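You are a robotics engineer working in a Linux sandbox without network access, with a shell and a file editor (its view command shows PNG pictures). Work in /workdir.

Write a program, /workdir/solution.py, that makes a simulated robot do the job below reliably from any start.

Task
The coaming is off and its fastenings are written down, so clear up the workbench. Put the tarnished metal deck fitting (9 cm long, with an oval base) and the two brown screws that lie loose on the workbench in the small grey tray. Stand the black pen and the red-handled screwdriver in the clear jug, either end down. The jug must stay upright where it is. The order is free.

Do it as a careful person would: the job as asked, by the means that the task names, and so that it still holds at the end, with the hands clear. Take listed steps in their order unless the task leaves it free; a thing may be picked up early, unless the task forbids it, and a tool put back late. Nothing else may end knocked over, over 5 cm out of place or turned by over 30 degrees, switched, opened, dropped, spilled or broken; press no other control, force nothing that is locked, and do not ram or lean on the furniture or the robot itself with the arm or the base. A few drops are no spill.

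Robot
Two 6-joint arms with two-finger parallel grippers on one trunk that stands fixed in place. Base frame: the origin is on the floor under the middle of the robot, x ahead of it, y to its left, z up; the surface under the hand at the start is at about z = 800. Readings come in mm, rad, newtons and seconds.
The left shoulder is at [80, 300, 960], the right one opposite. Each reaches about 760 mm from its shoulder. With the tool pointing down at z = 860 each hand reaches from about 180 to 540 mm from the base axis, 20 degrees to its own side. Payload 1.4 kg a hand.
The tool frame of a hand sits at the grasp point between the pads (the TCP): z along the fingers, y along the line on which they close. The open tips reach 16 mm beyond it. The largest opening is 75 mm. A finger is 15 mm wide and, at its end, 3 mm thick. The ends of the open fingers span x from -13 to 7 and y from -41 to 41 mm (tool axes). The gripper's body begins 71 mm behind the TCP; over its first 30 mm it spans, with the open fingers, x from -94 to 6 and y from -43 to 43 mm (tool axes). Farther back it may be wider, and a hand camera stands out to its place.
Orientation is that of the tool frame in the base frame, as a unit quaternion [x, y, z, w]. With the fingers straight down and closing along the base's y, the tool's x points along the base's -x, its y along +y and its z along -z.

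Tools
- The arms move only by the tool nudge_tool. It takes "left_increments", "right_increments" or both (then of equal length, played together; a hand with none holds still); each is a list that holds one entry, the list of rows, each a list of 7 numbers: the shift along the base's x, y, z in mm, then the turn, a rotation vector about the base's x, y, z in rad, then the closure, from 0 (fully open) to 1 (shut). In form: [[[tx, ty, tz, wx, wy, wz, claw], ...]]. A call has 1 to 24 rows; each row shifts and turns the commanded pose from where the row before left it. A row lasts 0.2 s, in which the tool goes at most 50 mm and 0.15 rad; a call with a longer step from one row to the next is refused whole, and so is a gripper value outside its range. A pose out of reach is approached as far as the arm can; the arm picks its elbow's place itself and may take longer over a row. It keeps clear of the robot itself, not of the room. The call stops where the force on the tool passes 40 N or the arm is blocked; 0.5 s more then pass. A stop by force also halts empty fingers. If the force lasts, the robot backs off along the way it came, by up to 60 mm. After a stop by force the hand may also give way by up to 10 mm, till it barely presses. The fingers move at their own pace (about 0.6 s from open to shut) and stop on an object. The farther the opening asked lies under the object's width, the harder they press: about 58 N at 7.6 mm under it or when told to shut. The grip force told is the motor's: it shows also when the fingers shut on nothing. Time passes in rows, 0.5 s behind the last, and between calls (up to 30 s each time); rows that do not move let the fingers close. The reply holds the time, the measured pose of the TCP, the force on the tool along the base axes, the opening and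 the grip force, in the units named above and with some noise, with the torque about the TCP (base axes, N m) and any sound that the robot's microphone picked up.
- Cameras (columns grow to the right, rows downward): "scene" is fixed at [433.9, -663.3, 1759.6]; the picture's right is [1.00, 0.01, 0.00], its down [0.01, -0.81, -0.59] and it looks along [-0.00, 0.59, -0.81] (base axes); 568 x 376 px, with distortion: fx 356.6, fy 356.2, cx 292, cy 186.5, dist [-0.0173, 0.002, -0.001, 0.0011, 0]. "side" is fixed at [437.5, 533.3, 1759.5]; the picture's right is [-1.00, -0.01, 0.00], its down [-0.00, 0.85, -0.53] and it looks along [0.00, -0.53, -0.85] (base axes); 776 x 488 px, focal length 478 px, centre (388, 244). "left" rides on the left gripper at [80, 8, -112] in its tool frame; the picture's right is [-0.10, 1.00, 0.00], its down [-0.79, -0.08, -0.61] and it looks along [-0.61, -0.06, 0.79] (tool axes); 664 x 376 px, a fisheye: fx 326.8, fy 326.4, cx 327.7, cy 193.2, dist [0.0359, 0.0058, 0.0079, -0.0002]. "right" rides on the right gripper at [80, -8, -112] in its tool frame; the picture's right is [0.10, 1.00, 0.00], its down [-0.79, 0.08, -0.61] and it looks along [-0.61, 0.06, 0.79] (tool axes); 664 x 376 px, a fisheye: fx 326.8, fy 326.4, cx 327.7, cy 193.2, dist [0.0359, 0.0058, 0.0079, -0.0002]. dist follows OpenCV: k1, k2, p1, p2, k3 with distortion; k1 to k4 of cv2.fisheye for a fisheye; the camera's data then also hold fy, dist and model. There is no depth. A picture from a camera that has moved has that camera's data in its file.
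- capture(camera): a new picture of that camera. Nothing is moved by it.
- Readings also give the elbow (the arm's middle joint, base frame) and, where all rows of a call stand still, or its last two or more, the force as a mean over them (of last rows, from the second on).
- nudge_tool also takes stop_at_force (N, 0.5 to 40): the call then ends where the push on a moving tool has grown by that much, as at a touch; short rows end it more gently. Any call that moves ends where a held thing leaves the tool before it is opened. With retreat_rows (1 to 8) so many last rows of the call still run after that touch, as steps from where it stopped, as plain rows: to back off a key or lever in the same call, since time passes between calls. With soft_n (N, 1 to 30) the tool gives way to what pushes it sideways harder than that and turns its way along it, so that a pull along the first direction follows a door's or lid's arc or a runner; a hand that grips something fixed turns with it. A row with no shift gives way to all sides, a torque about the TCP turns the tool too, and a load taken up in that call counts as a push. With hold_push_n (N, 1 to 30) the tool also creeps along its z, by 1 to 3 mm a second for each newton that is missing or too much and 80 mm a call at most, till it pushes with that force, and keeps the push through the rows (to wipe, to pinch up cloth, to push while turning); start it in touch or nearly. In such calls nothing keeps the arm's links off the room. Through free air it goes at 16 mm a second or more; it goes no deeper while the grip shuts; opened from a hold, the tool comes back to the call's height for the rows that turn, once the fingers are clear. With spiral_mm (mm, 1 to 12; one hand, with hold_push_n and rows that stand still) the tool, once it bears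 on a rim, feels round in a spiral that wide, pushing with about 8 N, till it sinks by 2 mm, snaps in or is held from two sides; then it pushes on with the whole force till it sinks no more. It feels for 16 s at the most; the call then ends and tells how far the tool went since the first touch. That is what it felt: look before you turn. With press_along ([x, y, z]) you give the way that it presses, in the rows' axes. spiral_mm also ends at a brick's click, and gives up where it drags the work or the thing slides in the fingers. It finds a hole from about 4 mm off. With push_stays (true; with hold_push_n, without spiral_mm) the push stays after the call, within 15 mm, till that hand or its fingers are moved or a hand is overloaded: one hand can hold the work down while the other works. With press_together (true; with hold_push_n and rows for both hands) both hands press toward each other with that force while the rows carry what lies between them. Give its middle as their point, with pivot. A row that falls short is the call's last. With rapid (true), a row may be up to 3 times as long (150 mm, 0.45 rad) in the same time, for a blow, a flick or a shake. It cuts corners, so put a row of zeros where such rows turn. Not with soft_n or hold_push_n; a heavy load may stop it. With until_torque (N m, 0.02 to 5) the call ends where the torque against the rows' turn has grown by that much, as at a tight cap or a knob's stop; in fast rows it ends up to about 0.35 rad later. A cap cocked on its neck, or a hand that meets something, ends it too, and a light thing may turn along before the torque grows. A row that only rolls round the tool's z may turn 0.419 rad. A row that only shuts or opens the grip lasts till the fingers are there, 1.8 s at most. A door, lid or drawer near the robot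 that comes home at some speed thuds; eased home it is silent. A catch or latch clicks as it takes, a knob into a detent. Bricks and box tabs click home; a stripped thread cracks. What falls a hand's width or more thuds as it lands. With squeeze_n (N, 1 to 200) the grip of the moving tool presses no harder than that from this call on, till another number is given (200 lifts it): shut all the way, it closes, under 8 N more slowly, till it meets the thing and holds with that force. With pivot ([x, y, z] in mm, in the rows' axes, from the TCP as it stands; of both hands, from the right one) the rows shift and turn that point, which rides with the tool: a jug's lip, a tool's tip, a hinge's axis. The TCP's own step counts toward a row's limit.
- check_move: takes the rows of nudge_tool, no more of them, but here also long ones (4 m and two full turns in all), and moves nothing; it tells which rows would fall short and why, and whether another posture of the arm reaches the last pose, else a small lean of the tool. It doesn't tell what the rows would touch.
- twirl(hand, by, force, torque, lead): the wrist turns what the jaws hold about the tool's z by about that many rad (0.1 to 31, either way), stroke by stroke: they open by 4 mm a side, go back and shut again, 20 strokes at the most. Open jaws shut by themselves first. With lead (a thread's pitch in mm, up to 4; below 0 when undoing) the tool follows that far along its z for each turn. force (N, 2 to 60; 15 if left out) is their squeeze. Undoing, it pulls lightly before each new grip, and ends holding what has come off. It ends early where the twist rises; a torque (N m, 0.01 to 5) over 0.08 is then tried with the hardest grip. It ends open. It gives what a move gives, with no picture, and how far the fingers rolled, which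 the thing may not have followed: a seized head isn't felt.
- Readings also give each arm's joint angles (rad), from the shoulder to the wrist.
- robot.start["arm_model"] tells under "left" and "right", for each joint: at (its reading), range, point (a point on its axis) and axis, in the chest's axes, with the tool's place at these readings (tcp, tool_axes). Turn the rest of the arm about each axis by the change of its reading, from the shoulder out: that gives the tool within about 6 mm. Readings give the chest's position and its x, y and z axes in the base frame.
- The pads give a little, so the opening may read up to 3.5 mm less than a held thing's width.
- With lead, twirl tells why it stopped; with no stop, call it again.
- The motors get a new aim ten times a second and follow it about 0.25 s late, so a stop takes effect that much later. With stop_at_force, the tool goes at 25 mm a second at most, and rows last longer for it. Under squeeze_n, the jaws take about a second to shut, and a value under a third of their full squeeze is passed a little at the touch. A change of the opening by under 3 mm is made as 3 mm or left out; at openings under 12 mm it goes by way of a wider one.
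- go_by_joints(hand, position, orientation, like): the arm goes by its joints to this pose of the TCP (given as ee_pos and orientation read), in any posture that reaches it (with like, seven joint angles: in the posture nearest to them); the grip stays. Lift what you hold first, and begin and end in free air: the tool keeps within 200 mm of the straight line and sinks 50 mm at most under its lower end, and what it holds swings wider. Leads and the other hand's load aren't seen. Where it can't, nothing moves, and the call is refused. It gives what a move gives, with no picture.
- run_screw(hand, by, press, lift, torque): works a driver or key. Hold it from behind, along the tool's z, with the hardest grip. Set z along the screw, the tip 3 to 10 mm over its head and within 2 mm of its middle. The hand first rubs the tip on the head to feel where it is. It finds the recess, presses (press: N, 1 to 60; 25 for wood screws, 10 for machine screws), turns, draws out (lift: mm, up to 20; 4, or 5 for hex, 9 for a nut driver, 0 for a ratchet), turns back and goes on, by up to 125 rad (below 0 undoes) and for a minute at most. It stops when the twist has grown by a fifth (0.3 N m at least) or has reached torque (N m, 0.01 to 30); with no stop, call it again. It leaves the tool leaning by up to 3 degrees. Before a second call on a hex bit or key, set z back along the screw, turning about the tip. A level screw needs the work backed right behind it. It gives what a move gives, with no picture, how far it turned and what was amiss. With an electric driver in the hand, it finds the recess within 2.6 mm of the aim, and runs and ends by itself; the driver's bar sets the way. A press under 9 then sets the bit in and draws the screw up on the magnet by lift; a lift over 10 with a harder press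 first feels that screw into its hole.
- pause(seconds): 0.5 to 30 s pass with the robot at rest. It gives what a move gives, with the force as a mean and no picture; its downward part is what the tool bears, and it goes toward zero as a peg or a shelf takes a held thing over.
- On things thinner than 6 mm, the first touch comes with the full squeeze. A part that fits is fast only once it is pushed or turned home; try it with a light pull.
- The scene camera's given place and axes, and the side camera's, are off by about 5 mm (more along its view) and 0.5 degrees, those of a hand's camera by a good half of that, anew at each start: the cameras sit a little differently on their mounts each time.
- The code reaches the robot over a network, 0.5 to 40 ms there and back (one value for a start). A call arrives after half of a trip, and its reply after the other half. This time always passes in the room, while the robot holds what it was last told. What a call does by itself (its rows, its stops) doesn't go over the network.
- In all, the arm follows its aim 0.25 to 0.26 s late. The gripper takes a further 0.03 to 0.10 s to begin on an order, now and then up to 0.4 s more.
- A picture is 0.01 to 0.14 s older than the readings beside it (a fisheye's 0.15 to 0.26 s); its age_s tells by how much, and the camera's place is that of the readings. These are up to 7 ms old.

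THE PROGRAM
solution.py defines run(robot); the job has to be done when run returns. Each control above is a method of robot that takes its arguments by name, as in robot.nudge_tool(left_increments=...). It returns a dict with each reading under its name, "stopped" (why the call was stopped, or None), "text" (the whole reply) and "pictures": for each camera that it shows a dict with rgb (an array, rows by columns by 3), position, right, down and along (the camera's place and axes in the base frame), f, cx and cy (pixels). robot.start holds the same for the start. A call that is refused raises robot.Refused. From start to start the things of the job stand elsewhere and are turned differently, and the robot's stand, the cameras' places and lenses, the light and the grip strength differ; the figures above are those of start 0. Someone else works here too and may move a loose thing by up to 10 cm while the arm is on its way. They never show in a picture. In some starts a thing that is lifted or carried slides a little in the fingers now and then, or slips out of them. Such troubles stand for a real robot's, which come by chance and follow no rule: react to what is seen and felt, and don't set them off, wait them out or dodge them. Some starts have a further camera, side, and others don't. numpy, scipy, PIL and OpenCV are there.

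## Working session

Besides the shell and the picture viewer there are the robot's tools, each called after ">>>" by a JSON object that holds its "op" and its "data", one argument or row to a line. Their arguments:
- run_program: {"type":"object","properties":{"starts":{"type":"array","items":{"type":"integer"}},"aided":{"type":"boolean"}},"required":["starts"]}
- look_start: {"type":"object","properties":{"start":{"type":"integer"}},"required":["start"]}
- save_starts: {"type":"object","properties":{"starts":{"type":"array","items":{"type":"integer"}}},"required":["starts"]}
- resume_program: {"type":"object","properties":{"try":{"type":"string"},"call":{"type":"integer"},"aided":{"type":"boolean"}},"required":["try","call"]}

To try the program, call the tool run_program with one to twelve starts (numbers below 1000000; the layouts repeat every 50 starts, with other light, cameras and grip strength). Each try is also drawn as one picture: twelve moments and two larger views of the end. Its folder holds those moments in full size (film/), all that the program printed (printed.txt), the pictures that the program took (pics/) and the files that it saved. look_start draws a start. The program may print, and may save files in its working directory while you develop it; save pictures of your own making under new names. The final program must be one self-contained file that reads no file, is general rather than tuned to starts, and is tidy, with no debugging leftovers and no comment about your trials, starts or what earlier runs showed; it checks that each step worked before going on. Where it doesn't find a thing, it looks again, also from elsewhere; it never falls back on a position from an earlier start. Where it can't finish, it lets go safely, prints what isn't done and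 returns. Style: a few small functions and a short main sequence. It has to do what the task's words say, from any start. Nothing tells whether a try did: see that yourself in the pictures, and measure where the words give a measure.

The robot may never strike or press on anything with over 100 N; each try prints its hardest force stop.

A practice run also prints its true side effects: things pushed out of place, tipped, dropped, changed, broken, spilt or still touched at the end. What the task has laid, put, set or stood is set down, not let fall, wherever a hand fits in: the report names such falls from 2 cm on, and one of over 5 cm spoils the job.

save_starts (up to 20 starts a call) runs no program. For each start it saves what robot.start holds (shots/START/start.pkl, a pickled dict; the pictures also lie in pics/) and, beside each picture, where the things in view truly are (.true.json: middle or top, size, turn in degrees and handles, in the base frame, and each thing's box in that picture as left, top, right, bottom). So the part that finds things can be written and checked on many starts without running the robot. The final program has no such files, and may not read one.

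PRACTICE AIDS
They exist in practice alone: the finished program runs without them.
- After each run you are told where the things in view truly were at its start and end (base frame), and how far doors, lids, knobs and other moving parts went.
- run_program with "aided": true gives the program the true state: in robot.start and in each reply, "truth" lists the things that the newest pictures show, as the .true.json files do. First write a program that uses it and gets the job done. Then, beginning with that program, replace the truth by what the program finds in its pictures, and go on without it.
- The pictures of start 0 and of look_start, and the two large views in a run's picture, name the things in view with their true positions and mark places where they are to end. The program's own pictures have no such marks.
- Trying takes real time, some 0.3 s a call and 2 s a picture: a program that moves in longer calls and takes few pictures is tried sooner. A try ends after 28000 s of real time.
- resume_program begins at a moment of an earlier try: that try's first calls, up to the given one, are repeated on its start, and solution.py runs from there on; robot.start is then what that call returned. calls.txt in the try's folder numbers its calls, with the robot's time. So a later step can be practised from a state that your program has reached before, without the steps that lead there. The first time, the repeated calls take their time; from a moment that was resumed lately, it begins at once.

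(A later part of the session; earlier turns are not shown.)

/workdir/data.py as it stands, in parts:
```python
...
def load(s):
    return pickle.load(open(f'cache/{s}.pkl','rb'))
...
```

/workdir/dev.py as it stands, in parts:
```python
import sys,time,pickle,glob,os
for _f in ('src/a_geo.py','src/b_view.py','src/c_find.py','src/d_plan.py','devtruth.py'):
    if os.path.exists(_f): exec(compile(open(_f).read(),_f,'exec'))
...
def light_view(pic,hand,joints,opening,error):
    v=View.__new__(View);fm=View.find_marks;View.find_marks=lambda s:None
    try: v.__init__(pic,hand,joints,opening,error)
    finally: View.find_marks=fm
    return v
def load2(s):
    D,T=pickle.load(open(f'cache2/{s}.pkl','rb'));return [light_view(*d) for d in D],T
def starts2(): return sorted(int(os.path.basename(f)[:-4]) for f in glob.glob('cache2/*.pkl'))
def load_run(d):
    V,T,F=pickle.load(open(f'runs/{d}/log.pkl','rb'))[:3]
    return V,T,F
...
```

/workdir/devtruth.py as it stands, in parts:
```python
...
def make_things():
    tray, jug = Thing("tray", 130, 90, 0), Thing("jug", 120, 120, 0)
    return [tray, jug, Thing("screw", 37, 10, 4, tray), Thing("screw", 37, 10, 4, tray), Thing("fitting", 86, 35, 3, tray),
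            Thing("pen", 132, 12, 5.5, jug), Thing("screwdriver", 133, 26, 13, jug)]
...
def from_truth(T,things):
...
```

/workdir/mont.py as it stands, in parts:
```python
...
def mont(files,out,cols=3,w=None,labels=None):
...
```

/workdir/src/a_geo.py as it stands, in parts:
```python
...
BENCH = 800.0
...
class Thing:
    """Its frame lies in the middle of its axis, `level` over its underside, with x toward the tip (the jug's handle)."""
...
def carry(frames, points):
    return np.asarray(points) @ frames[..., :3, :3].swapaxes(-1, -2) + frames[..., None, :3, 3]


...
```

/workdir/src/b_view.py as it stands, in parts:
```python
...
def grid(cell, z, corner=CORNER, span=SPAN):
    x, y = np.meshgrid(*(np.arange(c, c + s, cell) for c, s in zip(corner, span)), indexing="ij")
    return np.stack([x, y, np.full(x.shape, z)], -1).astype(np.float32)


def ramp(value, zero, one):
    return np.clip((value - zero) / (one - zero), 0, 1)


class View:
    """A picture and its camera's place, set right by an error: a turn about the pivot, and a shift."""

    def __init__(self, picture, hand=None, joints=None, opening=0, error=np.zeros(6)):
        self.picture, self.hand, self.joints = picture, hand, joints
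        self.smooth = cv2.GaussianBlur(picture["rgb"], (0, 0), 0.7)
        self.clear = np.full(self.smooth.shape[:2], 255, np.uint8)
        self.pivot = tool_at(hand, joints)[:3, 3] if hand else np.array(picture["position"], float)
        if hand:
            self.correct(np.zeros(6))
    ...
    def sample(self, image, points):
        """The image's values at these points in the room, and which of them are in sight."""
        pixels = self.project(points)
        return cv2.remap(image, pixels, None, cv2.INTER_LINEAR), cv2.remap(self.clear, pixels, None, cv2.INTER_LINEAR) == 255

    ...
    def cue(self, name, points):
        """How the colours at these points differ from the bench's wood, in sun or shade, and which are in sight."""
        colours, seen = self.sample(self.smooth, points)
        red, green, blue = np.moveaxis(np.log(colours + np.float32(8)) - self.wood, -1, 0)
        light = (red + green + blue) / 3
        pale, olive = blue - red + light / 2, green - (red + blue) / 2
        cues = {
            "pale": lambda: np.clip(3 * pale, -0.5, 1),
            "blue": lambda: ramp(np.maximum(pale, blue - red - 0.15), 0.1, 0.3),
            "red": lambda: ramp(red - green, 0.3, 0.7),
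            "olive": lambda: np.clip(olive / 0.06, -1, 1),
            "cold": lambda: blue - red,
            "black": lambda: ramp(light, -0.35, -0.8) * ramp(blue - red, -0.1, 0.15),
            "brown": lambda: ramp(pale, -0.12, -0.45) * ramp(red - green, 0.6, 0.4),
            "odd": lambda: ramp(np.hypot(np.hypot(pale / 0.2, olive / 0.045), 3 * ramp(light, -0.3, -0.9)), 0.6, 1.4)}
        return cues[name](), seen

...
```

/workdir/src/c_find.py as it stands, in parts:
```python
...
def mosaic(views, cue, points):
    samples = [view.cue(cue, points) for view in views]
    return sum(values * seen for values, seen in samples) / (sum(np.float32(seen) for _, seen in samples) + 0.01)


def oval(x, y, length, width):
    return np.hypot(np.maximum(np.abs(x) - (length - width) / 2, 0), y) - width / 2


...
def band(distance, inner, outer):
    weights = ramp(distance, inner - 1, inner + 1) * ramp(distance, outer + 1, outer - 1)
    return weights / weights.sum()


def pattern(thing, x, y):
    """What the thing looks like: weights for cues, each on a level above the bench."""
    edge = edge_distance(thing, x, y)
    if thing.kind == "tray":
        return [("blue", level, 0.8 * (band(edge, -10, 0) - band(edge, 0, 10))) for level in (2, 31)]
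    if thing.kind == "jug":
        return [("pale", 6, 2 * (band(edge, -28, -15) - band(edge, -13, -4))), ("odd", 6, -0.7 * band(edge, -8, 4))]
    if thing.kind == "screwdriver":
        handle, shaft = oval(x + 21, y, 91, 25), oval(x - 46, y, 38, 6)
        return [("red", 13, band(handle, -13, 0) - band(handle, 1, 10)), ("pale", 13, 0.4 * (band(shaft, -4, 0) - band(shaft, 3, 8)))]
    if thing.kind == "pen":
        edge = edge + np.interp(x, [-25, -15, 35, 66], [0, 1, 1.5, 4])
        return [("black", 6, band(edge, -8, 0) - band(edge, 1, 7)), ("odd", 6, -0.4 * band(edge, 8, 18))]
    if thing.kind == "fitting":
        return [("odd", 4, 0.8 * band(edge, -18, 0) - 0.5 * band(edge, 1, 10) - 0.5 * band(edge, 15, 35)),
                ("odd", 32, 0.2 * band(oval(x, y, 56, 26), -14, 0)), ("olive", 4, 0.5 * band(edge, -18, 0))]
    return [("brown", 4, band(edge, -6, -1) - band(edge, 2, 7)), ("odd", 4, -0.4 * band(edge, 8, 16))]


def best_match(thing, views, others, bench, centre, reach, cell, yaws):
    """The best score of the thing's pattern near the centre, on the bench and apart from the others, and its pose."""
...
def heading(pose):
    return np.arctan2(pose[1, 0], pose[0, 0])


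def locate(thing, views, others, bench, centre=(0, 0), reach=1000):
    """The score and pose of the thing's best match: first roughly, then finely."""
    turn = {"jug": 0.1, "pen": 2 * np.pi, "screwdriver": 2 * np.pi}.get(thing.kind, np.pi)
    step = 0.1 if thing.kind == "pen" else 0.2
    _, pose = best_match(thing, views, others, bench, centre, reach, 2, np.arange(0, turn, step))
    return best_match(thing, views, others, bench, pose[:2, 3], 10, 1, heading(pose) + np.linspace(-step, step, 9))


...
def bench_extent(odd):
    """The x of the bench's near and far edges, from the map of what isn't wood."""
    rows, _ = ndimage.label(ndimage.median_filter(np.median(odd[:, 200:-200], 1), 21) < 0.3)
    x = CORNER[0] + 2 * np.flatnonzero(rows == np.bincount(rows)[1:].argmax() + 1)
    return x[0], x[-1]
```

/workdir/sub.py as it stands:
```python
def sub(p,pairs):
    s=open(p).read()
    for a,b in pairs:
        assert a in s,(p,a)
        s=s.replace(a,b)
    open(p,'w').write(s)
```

View /workdir/v/a.png

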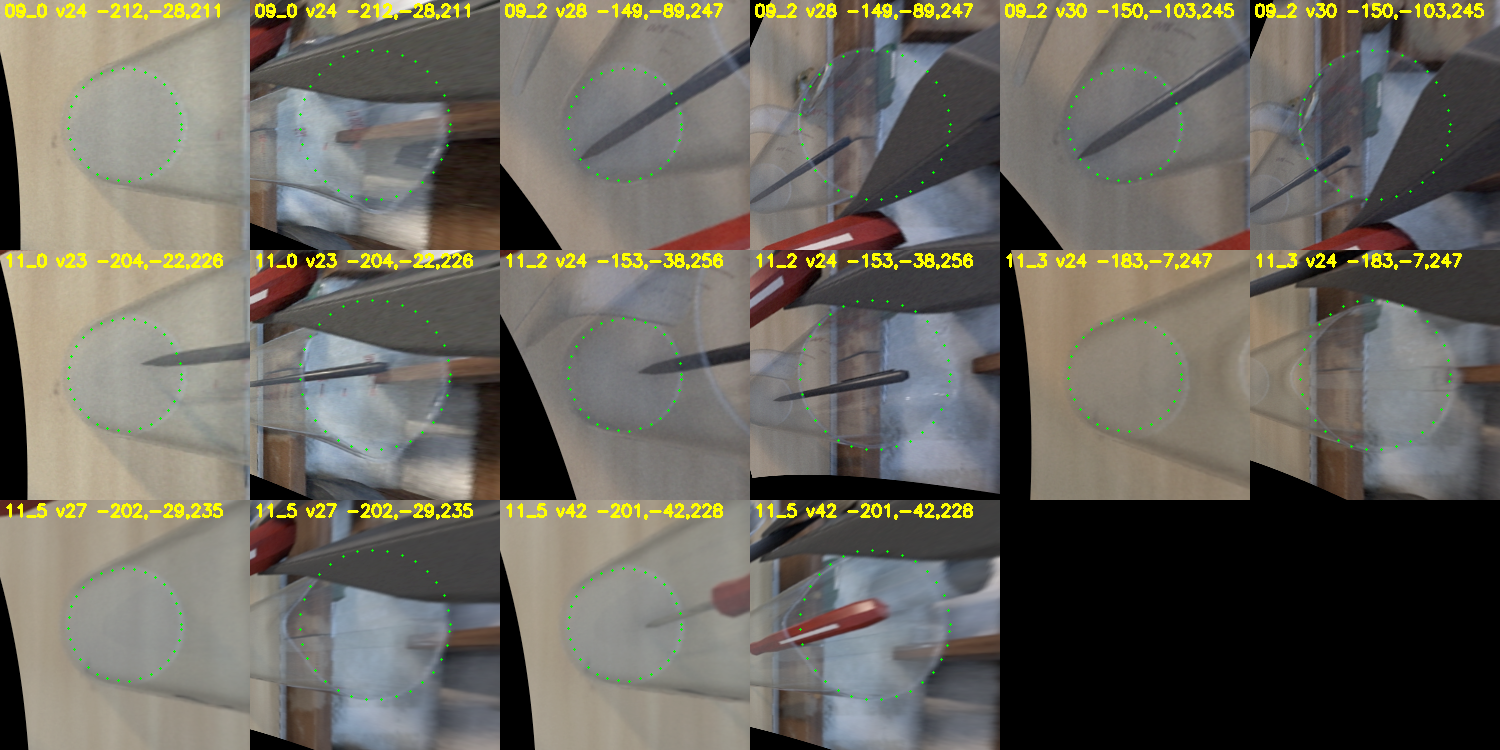

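```bash
cd /workdir; python3 - <<'EOF'
from sub import sub
sub('src/b_view.py',[('''            "odd": lambda: ramp(np.hypot(np.hypot(pale / 0.2, olive / 0.045), 3 * ramp(light, -0.3, -0.9)), 0.6, 1.4)}
''','''            "odd": lambda: ramp(np.hypot(np.hypot(pale / 0.2, olive / 0.045), 3 * ramp(light, -0.3, -0.9)), 0.6, 1.4),
            "straight": lambda: edge_ways(shades, points).real,
            "slanted": lambda: edge_ways(shades, points).imag}
'''),
('''        red, green, blue = np.moveaxis(np.log(colours + np.float32(8)) - self.wood, -1, 0)
''','''        shades = np.log(colours + np.float32(8)) - self.wood
        red, green, blue = np.moveaxis(shades, -1, 0)
'''),
('''class View:
''','''def edge_ways(shades, points):
    """The edges on a grid of points as complex numbers: twice the edge's angle, and up to 1 for its crispness."""
    cell = points[1, 0, 0] - points[0, 0, 0]
    along_x, along_y = np.gradient(cv2.GaussianBlur(shades, (0, 0), 1 / cell), cell, axis=(0, 1))
    slope = along_x + 1j * along_y
    return np.complex64((slope**2).sum(-1) / ((np.abs(slope)**2).sum(-1) + 0.05**2))


class View:
''')])
sub('src/c_find.py',[('''        return [("odd", 4, 0.8 * band(edge, -18, 0) - 0.5 * band(edge, 1, 10) - 0.5 * band(edge, 15, 35)),
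                ("odd", 32, 0.2 * band(oval(x, y, 56, 26), -14, 0)), ("olive", 4, 0.5 * band(edge, -18, 0))]
''','''        edge = np.maximum.reduce([np.abs(x) - 43, np.abs(y) - 14, 0.7 * (np.abs(x) + np.abs(y) - 46)])  # its base plate
        rim = 1.5 * band(edge, -1.5, 1.5) * np.exp(2j * np.arctan2(*np.gradient(edge)[::-1]))
        return [("odd", 4, 0.8 * band(edge, -18, 0) - 0.3 * band(edge, 1, 10) - band(edge, 15, 35)),
                ("odd", 24, 0.2 * band(oval(x, y, 50, 30), -15, 0)), ("olive", 4, 0.6 * band(edge, -18, 0)),
                ("straight", 3, rim.real), ("slanted", 3, rim.imag)]
''')])
EOF
cat > t30.py <<'EOF'
# current detector on cached close views + surveys
from dev import *
proto={t.kind:t for t in make_things()}
def data(kind):
    D=pickle.load(open(f'cache2/close_{kind}.pk','rb'))
    for d in D: d['v']=[light_view(*d['view'])];d['reach']=20 if kind=='jug' else 125
    D=[d for d in D if d['truth']['centre'][2]<{'jug':873,'pen':809,'screwdriver':816,'screw':807,'fitting':822,'tray':818}[kind]]
    S=[]
    for s in starts2():
        V,T=load2(s);things=make_things();from_truth(T,things);th=[t for t in things if t.kind==kind][0]
        S.append(dict(tag=str(s),v=V,pose=th.pose,bench=[(200,-600),(760,600)],others=[],centre=th.pose[:2,3],reach=20))
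    return D,S
def test(kind,data,show=None):
    E=[];per=360 if kind in('pen','screwdriver') else 180
    for d in data:
        oth=[Thing(proto[n].kind,proto[n].length,proto[n].width,proto[n].level,pose=p) for n,p in d['others']]
        sc,pose=locate(proto[kind],d['v'],oth,d['bench'],d['centre'],d['reach']);P=d['pose']
        E.append((sc,*carry(np.linalg.inv(P),[pose[:3,3]])[0][:2],(kind!='jug')*((np.degrees(heading(pose)-heading(P))+per/2)%per-per/2)))
        if show and (np.hypot(*E[-1][1:3])>show or abs(E[-1][3])>2*show): print('   ',d['tag'],np.round(E[-1],2))
    E=np.array(E);flip=np.abs(E[:,3])>90;E[flip,3]=180-np.abs(E[flip,3]);A=np.abs(E[:,1:])
    return 'n%d flips %d sc %.2f/%.2f'%(len(E),flip.sum(),E[:,0].min(),np.median(E[:,0])),'mean',E[:,1:3].mean(0).round(1),'p90',np.percentile(A,90,0).round(1),'max',A.max(0).round()
if __name__=='__main__':
    for k in sys.argv[1:]:
        for d in data(k): print(k,*test(k,d,9))
EOF
export OMP_NUM_THREADS=1 OPENBLAS_NUM_THREADS=1; python3 t30.py fitting pen jug > o1.txt & python3 t30.py screw screwdriver tray > o2.txt; wait; cat o1.txt o2.txt
cat > t26.py <<'EOF'
from dev import *
D=pickle.load(open('cache2/close_pen.pk','rb'));ims=[];labs=[]
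for d in D[::2][:15]:
    v=light_view(*d['view']);P=d['pose']
    g=carry(P,grid(0.4,0,(-85,-24),(170,48)).reshape(-1,3)).reshape(425,120,3).astype(np.float32)
    im=v.sample(d['view'][0]['rgb'],g)[0][...,::-1].transpose(1,0,2)[::-1].copy();im=(255*(im/255.)**0.7).astype(np.uint8)
    for x in range(-70,71,10):
        for y in (-10,10): cv2.circle(im,(int((x+85)/.4),119-int((y+24)/.4)),1,(0,255,0),-1)
    e=carry(np.linalg.inv(P),[v.eye])[0];ims.append(im);labs.append('%s %d,%d,%d'%(d['tag'],*e))
mont(ims,'v/a.png',cols=3,labels=labs)
EOF
python3 t26.py
```

```text
    11_5 v17 [ 1.13 -9.79  3.62  0.24]
    11_5 v18 [ 1.5  -9.99  5.02  3.11]
    11_5 v19 [  1.59 -10.2    1.42  -2.62]
    12_7 v16 [ 1.41  4.77  8.62 -6.19]
fitting n24 flips 0 sc 1.08/1.34 mean [0.6 2.1] p90 [8.9 6.4 6.6] max [10.  9.  7.]
fitting n12 flips 0 sc 0.62/1.19 mean [2.7 0.8] p90 [4.5 4.  1.8] max [6. 5. 3.]
    09_0 v19 [ 0.75 11.66 -1.02  1.64]
    09_0 v20 [ 0.65 22.1  -1.33  1.64]
    09_0 v21 [   0.36   -7.73   -2.07 -178.84]
    09_2 v21 [ 0.71 11.7  -0.21  1.92]
    11_3 v21 [   0.59  -10.28   -2.72 -177.71]
    11_3 v22 [   0.6   -10.84   -3.55 -177.71]
    11_3 v23 [   0.74   -5.56   -0.79 -179.33]
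    11_5 v41 [  0.71  -4.99  -0.35 179.94]
pen n31 flips 5 sc 0.36/0.74 mean [-0.2 -0.5] p90 [10.8  2.7  1.9] max [22.  4.  2.]
    54 [  0.27  -1.4    0.22 176.13]
    62 [   0.62   -7.78    2.12 -179.87]
pen n12 flips 2 sc 0.27/0.49 mean [-1.4  0.1] p90 [6.5 2.1 1.9] max [8. 4. 4.]
    09_2 v28 [   0.44   23.34 -111.11   -0.  ]
    12_10 v17 [0.42 8.31 4.83 0.  ]
    12_10 v21 [  0.29   9.16 119.01   0.  ]
    12_10 v22 [  0.25  29.53 132.1    0.  ]
    12_10 v23 [  0.31  28.13 118.83   0.  ]
    12_9 v24 [ 0.48  1.17 -9.72  0.  ]
jug n31 flips 0 sc 0.16/0.48 mean [6.8 8.3] p90 [  9.2 111.1   0. ] max [ 30. 132.   0.]
jug n12 flips 0 sc 0.48/0.55 mean [ 3.9 -0.3] p90 [6.2 2.  0. ] max [7. 3. 0.]
    11_2 v13 [  0.15 -68.65  50.25  37.67]
    11_2 v14 [  0.11 -71.07  48.48  40.54]
    11_2 v15 [   0.1  -117.71   -6.41  -73.57]
    11_5 v14 [ 0.44 16.18 -7.95 27.37]
    11_5 v15 [ 0.81  4.63 -9.57 -1.27]
    12_7 v12 [ 0.86 -4.35 11.96  2.46]
screw n34 flips 0 sc 0.10/0.74 mean [-5.1  2. ] p90 [13.   9.1 21.2] max [118.  50.  74.]
screw n12 flips 0 sc 0.43/0.65 mean [ 3.1 -0. ] p90 [6.1 2.2 2.1] max [8. 4. 3.]
screwdriver n19 flips 0 sc 1.01/1.23 mean [-1.2 -0.5] p90 [3.2 2.7 1.2] max [4. 4. 2.]
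screwdriver n12 flips 0 sc 0.78/0.88 mean [-0.6 -1.5] p90 [2.8 3.5 1.7] max [4. 4. 2.]
tray n34 flips 0 sc 0.78/0.99 mean [-0.1  0.3] p90 [2.  2.9 1.6] max [2. 5. 2.]
tray n12 flips 0 sc 0.65/0.68 mean [0.7 0.3] p90 [3.4 3.2 1.5] max [4. 4. 2.]
```

View /workdir/v/a.png

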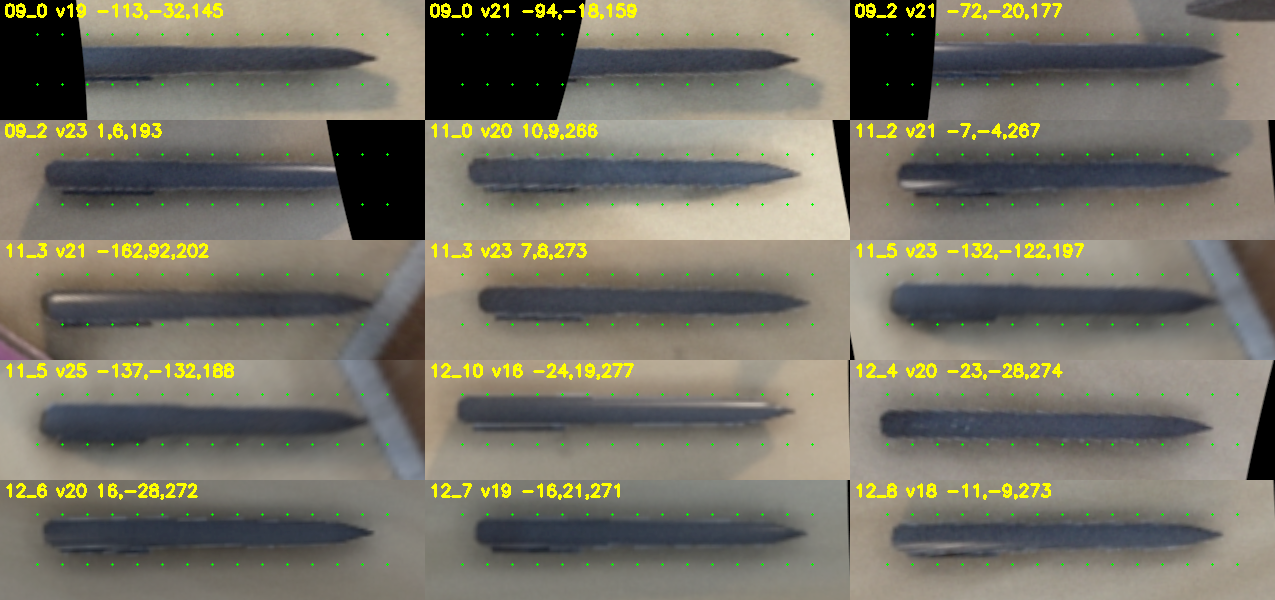

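```bash
cd /workdir; python3 - <<'EOF'
from sub import sub
sub('src/c_find.py',[('''        rim = 1.5 * band(edge, -1.5, 1.5) * np.exp(2j * np.arctan2(*np.gradient(edge)[::-1]))
''',''),('''                ("straight", 3, rim.real), ("slanted", 3, rim.imag)]
''','''                *contour(edge, 3, 1.5)]
'''),
('''def pattern(''','''def contour(edge, level, weight):
    along_x, along_y = np.gradient(edge)
    ways = weight * band(edge, -1.5, 1.5) * np.exp(2j * np.arctan2(along_y, along_x))
    return ("straight", level, ways.real), ("slanted", level, ways.imag)


def pattern('''),
('''        edge = edge + np.interp(x, [-25, -15, 35, 66], [0, 1, 1.5, 4])
        return [("black", 6, band(edge, -8, 0) - band(edge, 1, 7)), ("odd", 6, -0.4 * band(edge, 8, 18))]
''','''        edge = np.maximum(np.abs(y) - np.interp(x, [-20, 35, 54, 66], [5.7, 5, 3, 0]), np.abs(x) - 66)
        return [("black", 6, band(edge, -8, 0) - band(edge, 1, 7)), ("odd", 6, -0.4 * band(edge, 8, 18)), *contour(edge, 6, PW)]
''')])
EOF
cat > t31.py <<'EOF'
from t30 import *
import dev
k=sys.argv[1];DD=data(k);old=dev.pattern
for w in map(float,sys.argv[2:]):
    dev.PW=w
    if k=='jug': dev.pattern=lambda th,x,y: [*old(th,x,y),*contour(np.hypot(x,y)-47,3,w)]
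    if k=='screw': dev.pattern=lambda th,x,y: [*old(th,x,y),*contour(oval(x,y,37,6),3,w)]
    if k=='jug': DD=[[d for d in D if not d['tag'].startswith(('12_10 v2','09_2 v28'))] for D in DD]
    for d in DD: print(k,w,*test(k,d),flush=True)
EOF
export OMP_NUM_THREADS=1 OPENBLAS_NUM_THREADS=1; python3 t31.py pen 0 0.5 1 2 > o1.txt & python3 t31.py jug 0 1 2 4 > o2.txt; wait; cat o1.txt o2.txt
```

```text
pen 0.0 n31 flips 11 sc 0.37/0.73 mean [-3.  -0.6] p90 [9.8 2.7 1.9] max [13.  4.  2.]
pen 0.0 n12 flips 2 sc 0.28/0.49 mean [-0.7  0.2] p90 [4.6 2.1 2.4] max [9. 3. 3.]
pen 0.5 n31 flips 6 sc 0.60/1.12 mean [-0.7 -0.5] p90 [10.8  3.   1.9] max [15.  4.  2.]
pen 0.5 n12 flips 2 sc 0.51/0.78 mean [-0.8  0.2] p90 [4.5 2.1 2.8] max [8. 3. 4.]
pen 1.0 n31 flips 5 sc 0.84/1.51 mean [-0.9 -0.5] p90 [6.3 3.1 1.9] max [15.  4.  4.]
pen 1.0 n12 flips 2 sc 0.73/1.09 mean [-0.8  0.3] p90 [4.4 2.1 1.9] max [6. 3. 4.]
pen 2.0 n31 flips 2 sc 1.45/2.26 mean [-0.5 -0.6] p90 [6.3 3.  1.9] max [15.  4.  3.]
pen 2.0 n12 flips 2 sc 1.19/1.72 mean [-0.6  0.2] p90 [4.4 2.7 1.9] max [6. 3. 4.]
jug 0.0 n27 flips 0 sc 0.16/0.52 mean [ 4.4 -0.1] p90 [7.5 4.2 0. ] max [ 8. 10.  0.]
jug 0.0 n12 flips 0 sc 0.48/0.55 mean [ 3.9 -0.3] p90 [6.2 2.  0. ] max [7. 3. 0.]
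jug 1.0 n27 flips 0 sc 0.33/0.70 mean [ 5.2 -0.1] p90 [7.5 4.  0. ] max [9. 5. 0.]
jug 1.0 n12 flips 0 sc 0.61/0.70 mean [ 4.3 -0.4] p90 [7.  1.6 0. ] max [8. 3. 0.]
jug 2.0 n27 flips 0 sc 0.55/0.91 mean [ 5.4 -0.1] p90 [7.5 3.9 0. ] max [10.  6.  0.]
jug 2.0 n12 flips 0 sc 0.71/0.86 mean [ 4.3 -0.4] p90 [7.8 1.9 0. ] max [9. 2. 0.]
jug 4.0 n27 flips 0 sc 0.99/1.31 mean [5.7 0.2] p90 [8.1 4.1 0. ] max [10.  6.  0.]
jug 4.0 n12 flips 0 sc 0.92/1.17 mean [ 4.6 -0.2] p90 [8.6 2.2 0. ] max [9. 3. 0.]
```

```bash
cd /workdir; python3 - <<'EOF'
from sub import sub
sub('src/c_find.py',[('''    return best_match(thing, views, others, bench, pose[:2, 3], 10, 1, heading(pose) + np.linspace(-step, step, 9))
''','''    yaws = heading(pose) + np.add.outer([0, np.pi] if turn > np.pi else 0, np.linspace(-step, step, 9))
    return best_match(thing, views, others, bench, pose[:2, 3], 14, 1, yaws.ravel())
''')])
EOF
cat > t32.py <<'EOF'
# separation of true and false scores in surveys (cache2 + logged first surveys)
from dev import *
import dev
def surveys():
    for s in starts2(): yield str(s),*load2(s)
    for f in sorted(glob.glob('runs/01[12]*/log.pkl')):
        d=os.path.basename(os.path.dirname(f));V,T,F=load_run(d)
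        if d in('011_start5','012_start7','012_start9','012_start10'):
            yield d,[light_view(*V[i]) for i in F[0][1]],list({(t['name'],tuple(t['centre'])):t for i in F[0][1] for t in T[i][1] or []}.values())
if __name__=='__main__':
  k=sys.argv[1];old=dev.pattern;S=[]
  for tag,V,T in surveys():
    things=make_things();from_truth(T,things);n,f=bench_extent(mosaic(V,'odd',grid(2,BENCH+5)));S.append((tag,V,things,[(n,-600),(f,600)]))
  for w in map(float,sys.argv[2:]):
    dev.PW=w;E=[]
    if k=='jug': dev.pattern=lambda th,x,y: [*old(th,x,y),*contour(np.hypot(x,y)-47,3,w)]
    for tag,V,things,bench in S:
        th=[t for t in things if t.kind==k][0];oth=[t for t in things if t.kind in('tray','jug') and t.kind!=k]
        sc,p=locate(th,V,oth,bench,th.pose[:2,3],20)
        sc2,p2=locate(th,V,oth+[Thing('x',t.length+50,t.width+50,3,pose=t.pose) for t in things if t.kind==k or t.goal],bench)
        E.append((sc,sc2,abs((heading(p)-heading(th.pose)+np.pi)%(2*np.pi)-np.pi)>2))
    E=np.array(E);print(k,w,'true',np.sort(E[:,0])[[0,1,len(E)//2]],'false',np.sort(E[:,1])[[len(E)//2,-2,-1]],'flips',E[:,2].sum(),flush=True)
EOF
export OMP_NUM_THREADS=1 OPENBLAS_NUM_THREADS=1; (python3 t32.py pen 0 1 2;python3 t31.py pen 1 2) > o1.txt & (python3 t32.py jug 0 1 2; for k in fitting screw tray screwdriver; do python3 t32.py $k 0; done) > o2.txt; wait; cat o1.txt o2.txt
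```

```text
pen 0.0 true [0.3  0.34 0.55] false [0.1  0.14 0.16] flips 1.0
pen 1.0 true [0.78 0.79 1.21] false [0.36 0.39 0.44] flips 1.0
pen 2.0 true [1.24 1.28 1.84] false [0.77 0.89 0.92] flips 1.0
pen 1.0 n31 flips 0 sc 0.90/1.51 mean [-0.2 -0.6] p90 [5.  3.  1.9] max [15.  4.  4.]
pen 1.0 n12 flips 1 sc 0.73/1.09 mean [-0.3  0.3] p90 [1.6 2.1 1.9] max [5. 3. 4.]
pen 2.0 n31 flips 0 sc 1.45/2.26 mean [-0.8 -0.6] p90 [4.1 3.  1.9] max [7. 4. 3.]
pen 2.0 n12 flips 1 sc 1.19/1.72 mean [-0.2  0.2] p90 [1.4 2.  1.9] max [5. 3. 4.]
jug 0.0 true [0.48 0.5  0.59] false [0.24 0.29 0.29] flips 1.0
jug 1.0 true [0.61 0.61 0.73] false [0.37 0.41 0.46] flips 1.0
jug 2.0 true [0.71 0.76 0.88] false [0.52 0.57 0.62] flips 1.0
fitting 0.0 true [0.85 0.85 1.22] false [0.35 0.44 0.48] flips 10.0
screw 0.0 true [0.43 0.59 0.65] false [0.14 0.24 0.25] flips 8.0
tray 0.0 true [0.59 0.63 0.68] false [0.19 0.24 0.24] flips 8.0
screwdriver 0.0 true [0.78 0.81 0.87] false [0.24 0.28 0.31] flips 0.0
```

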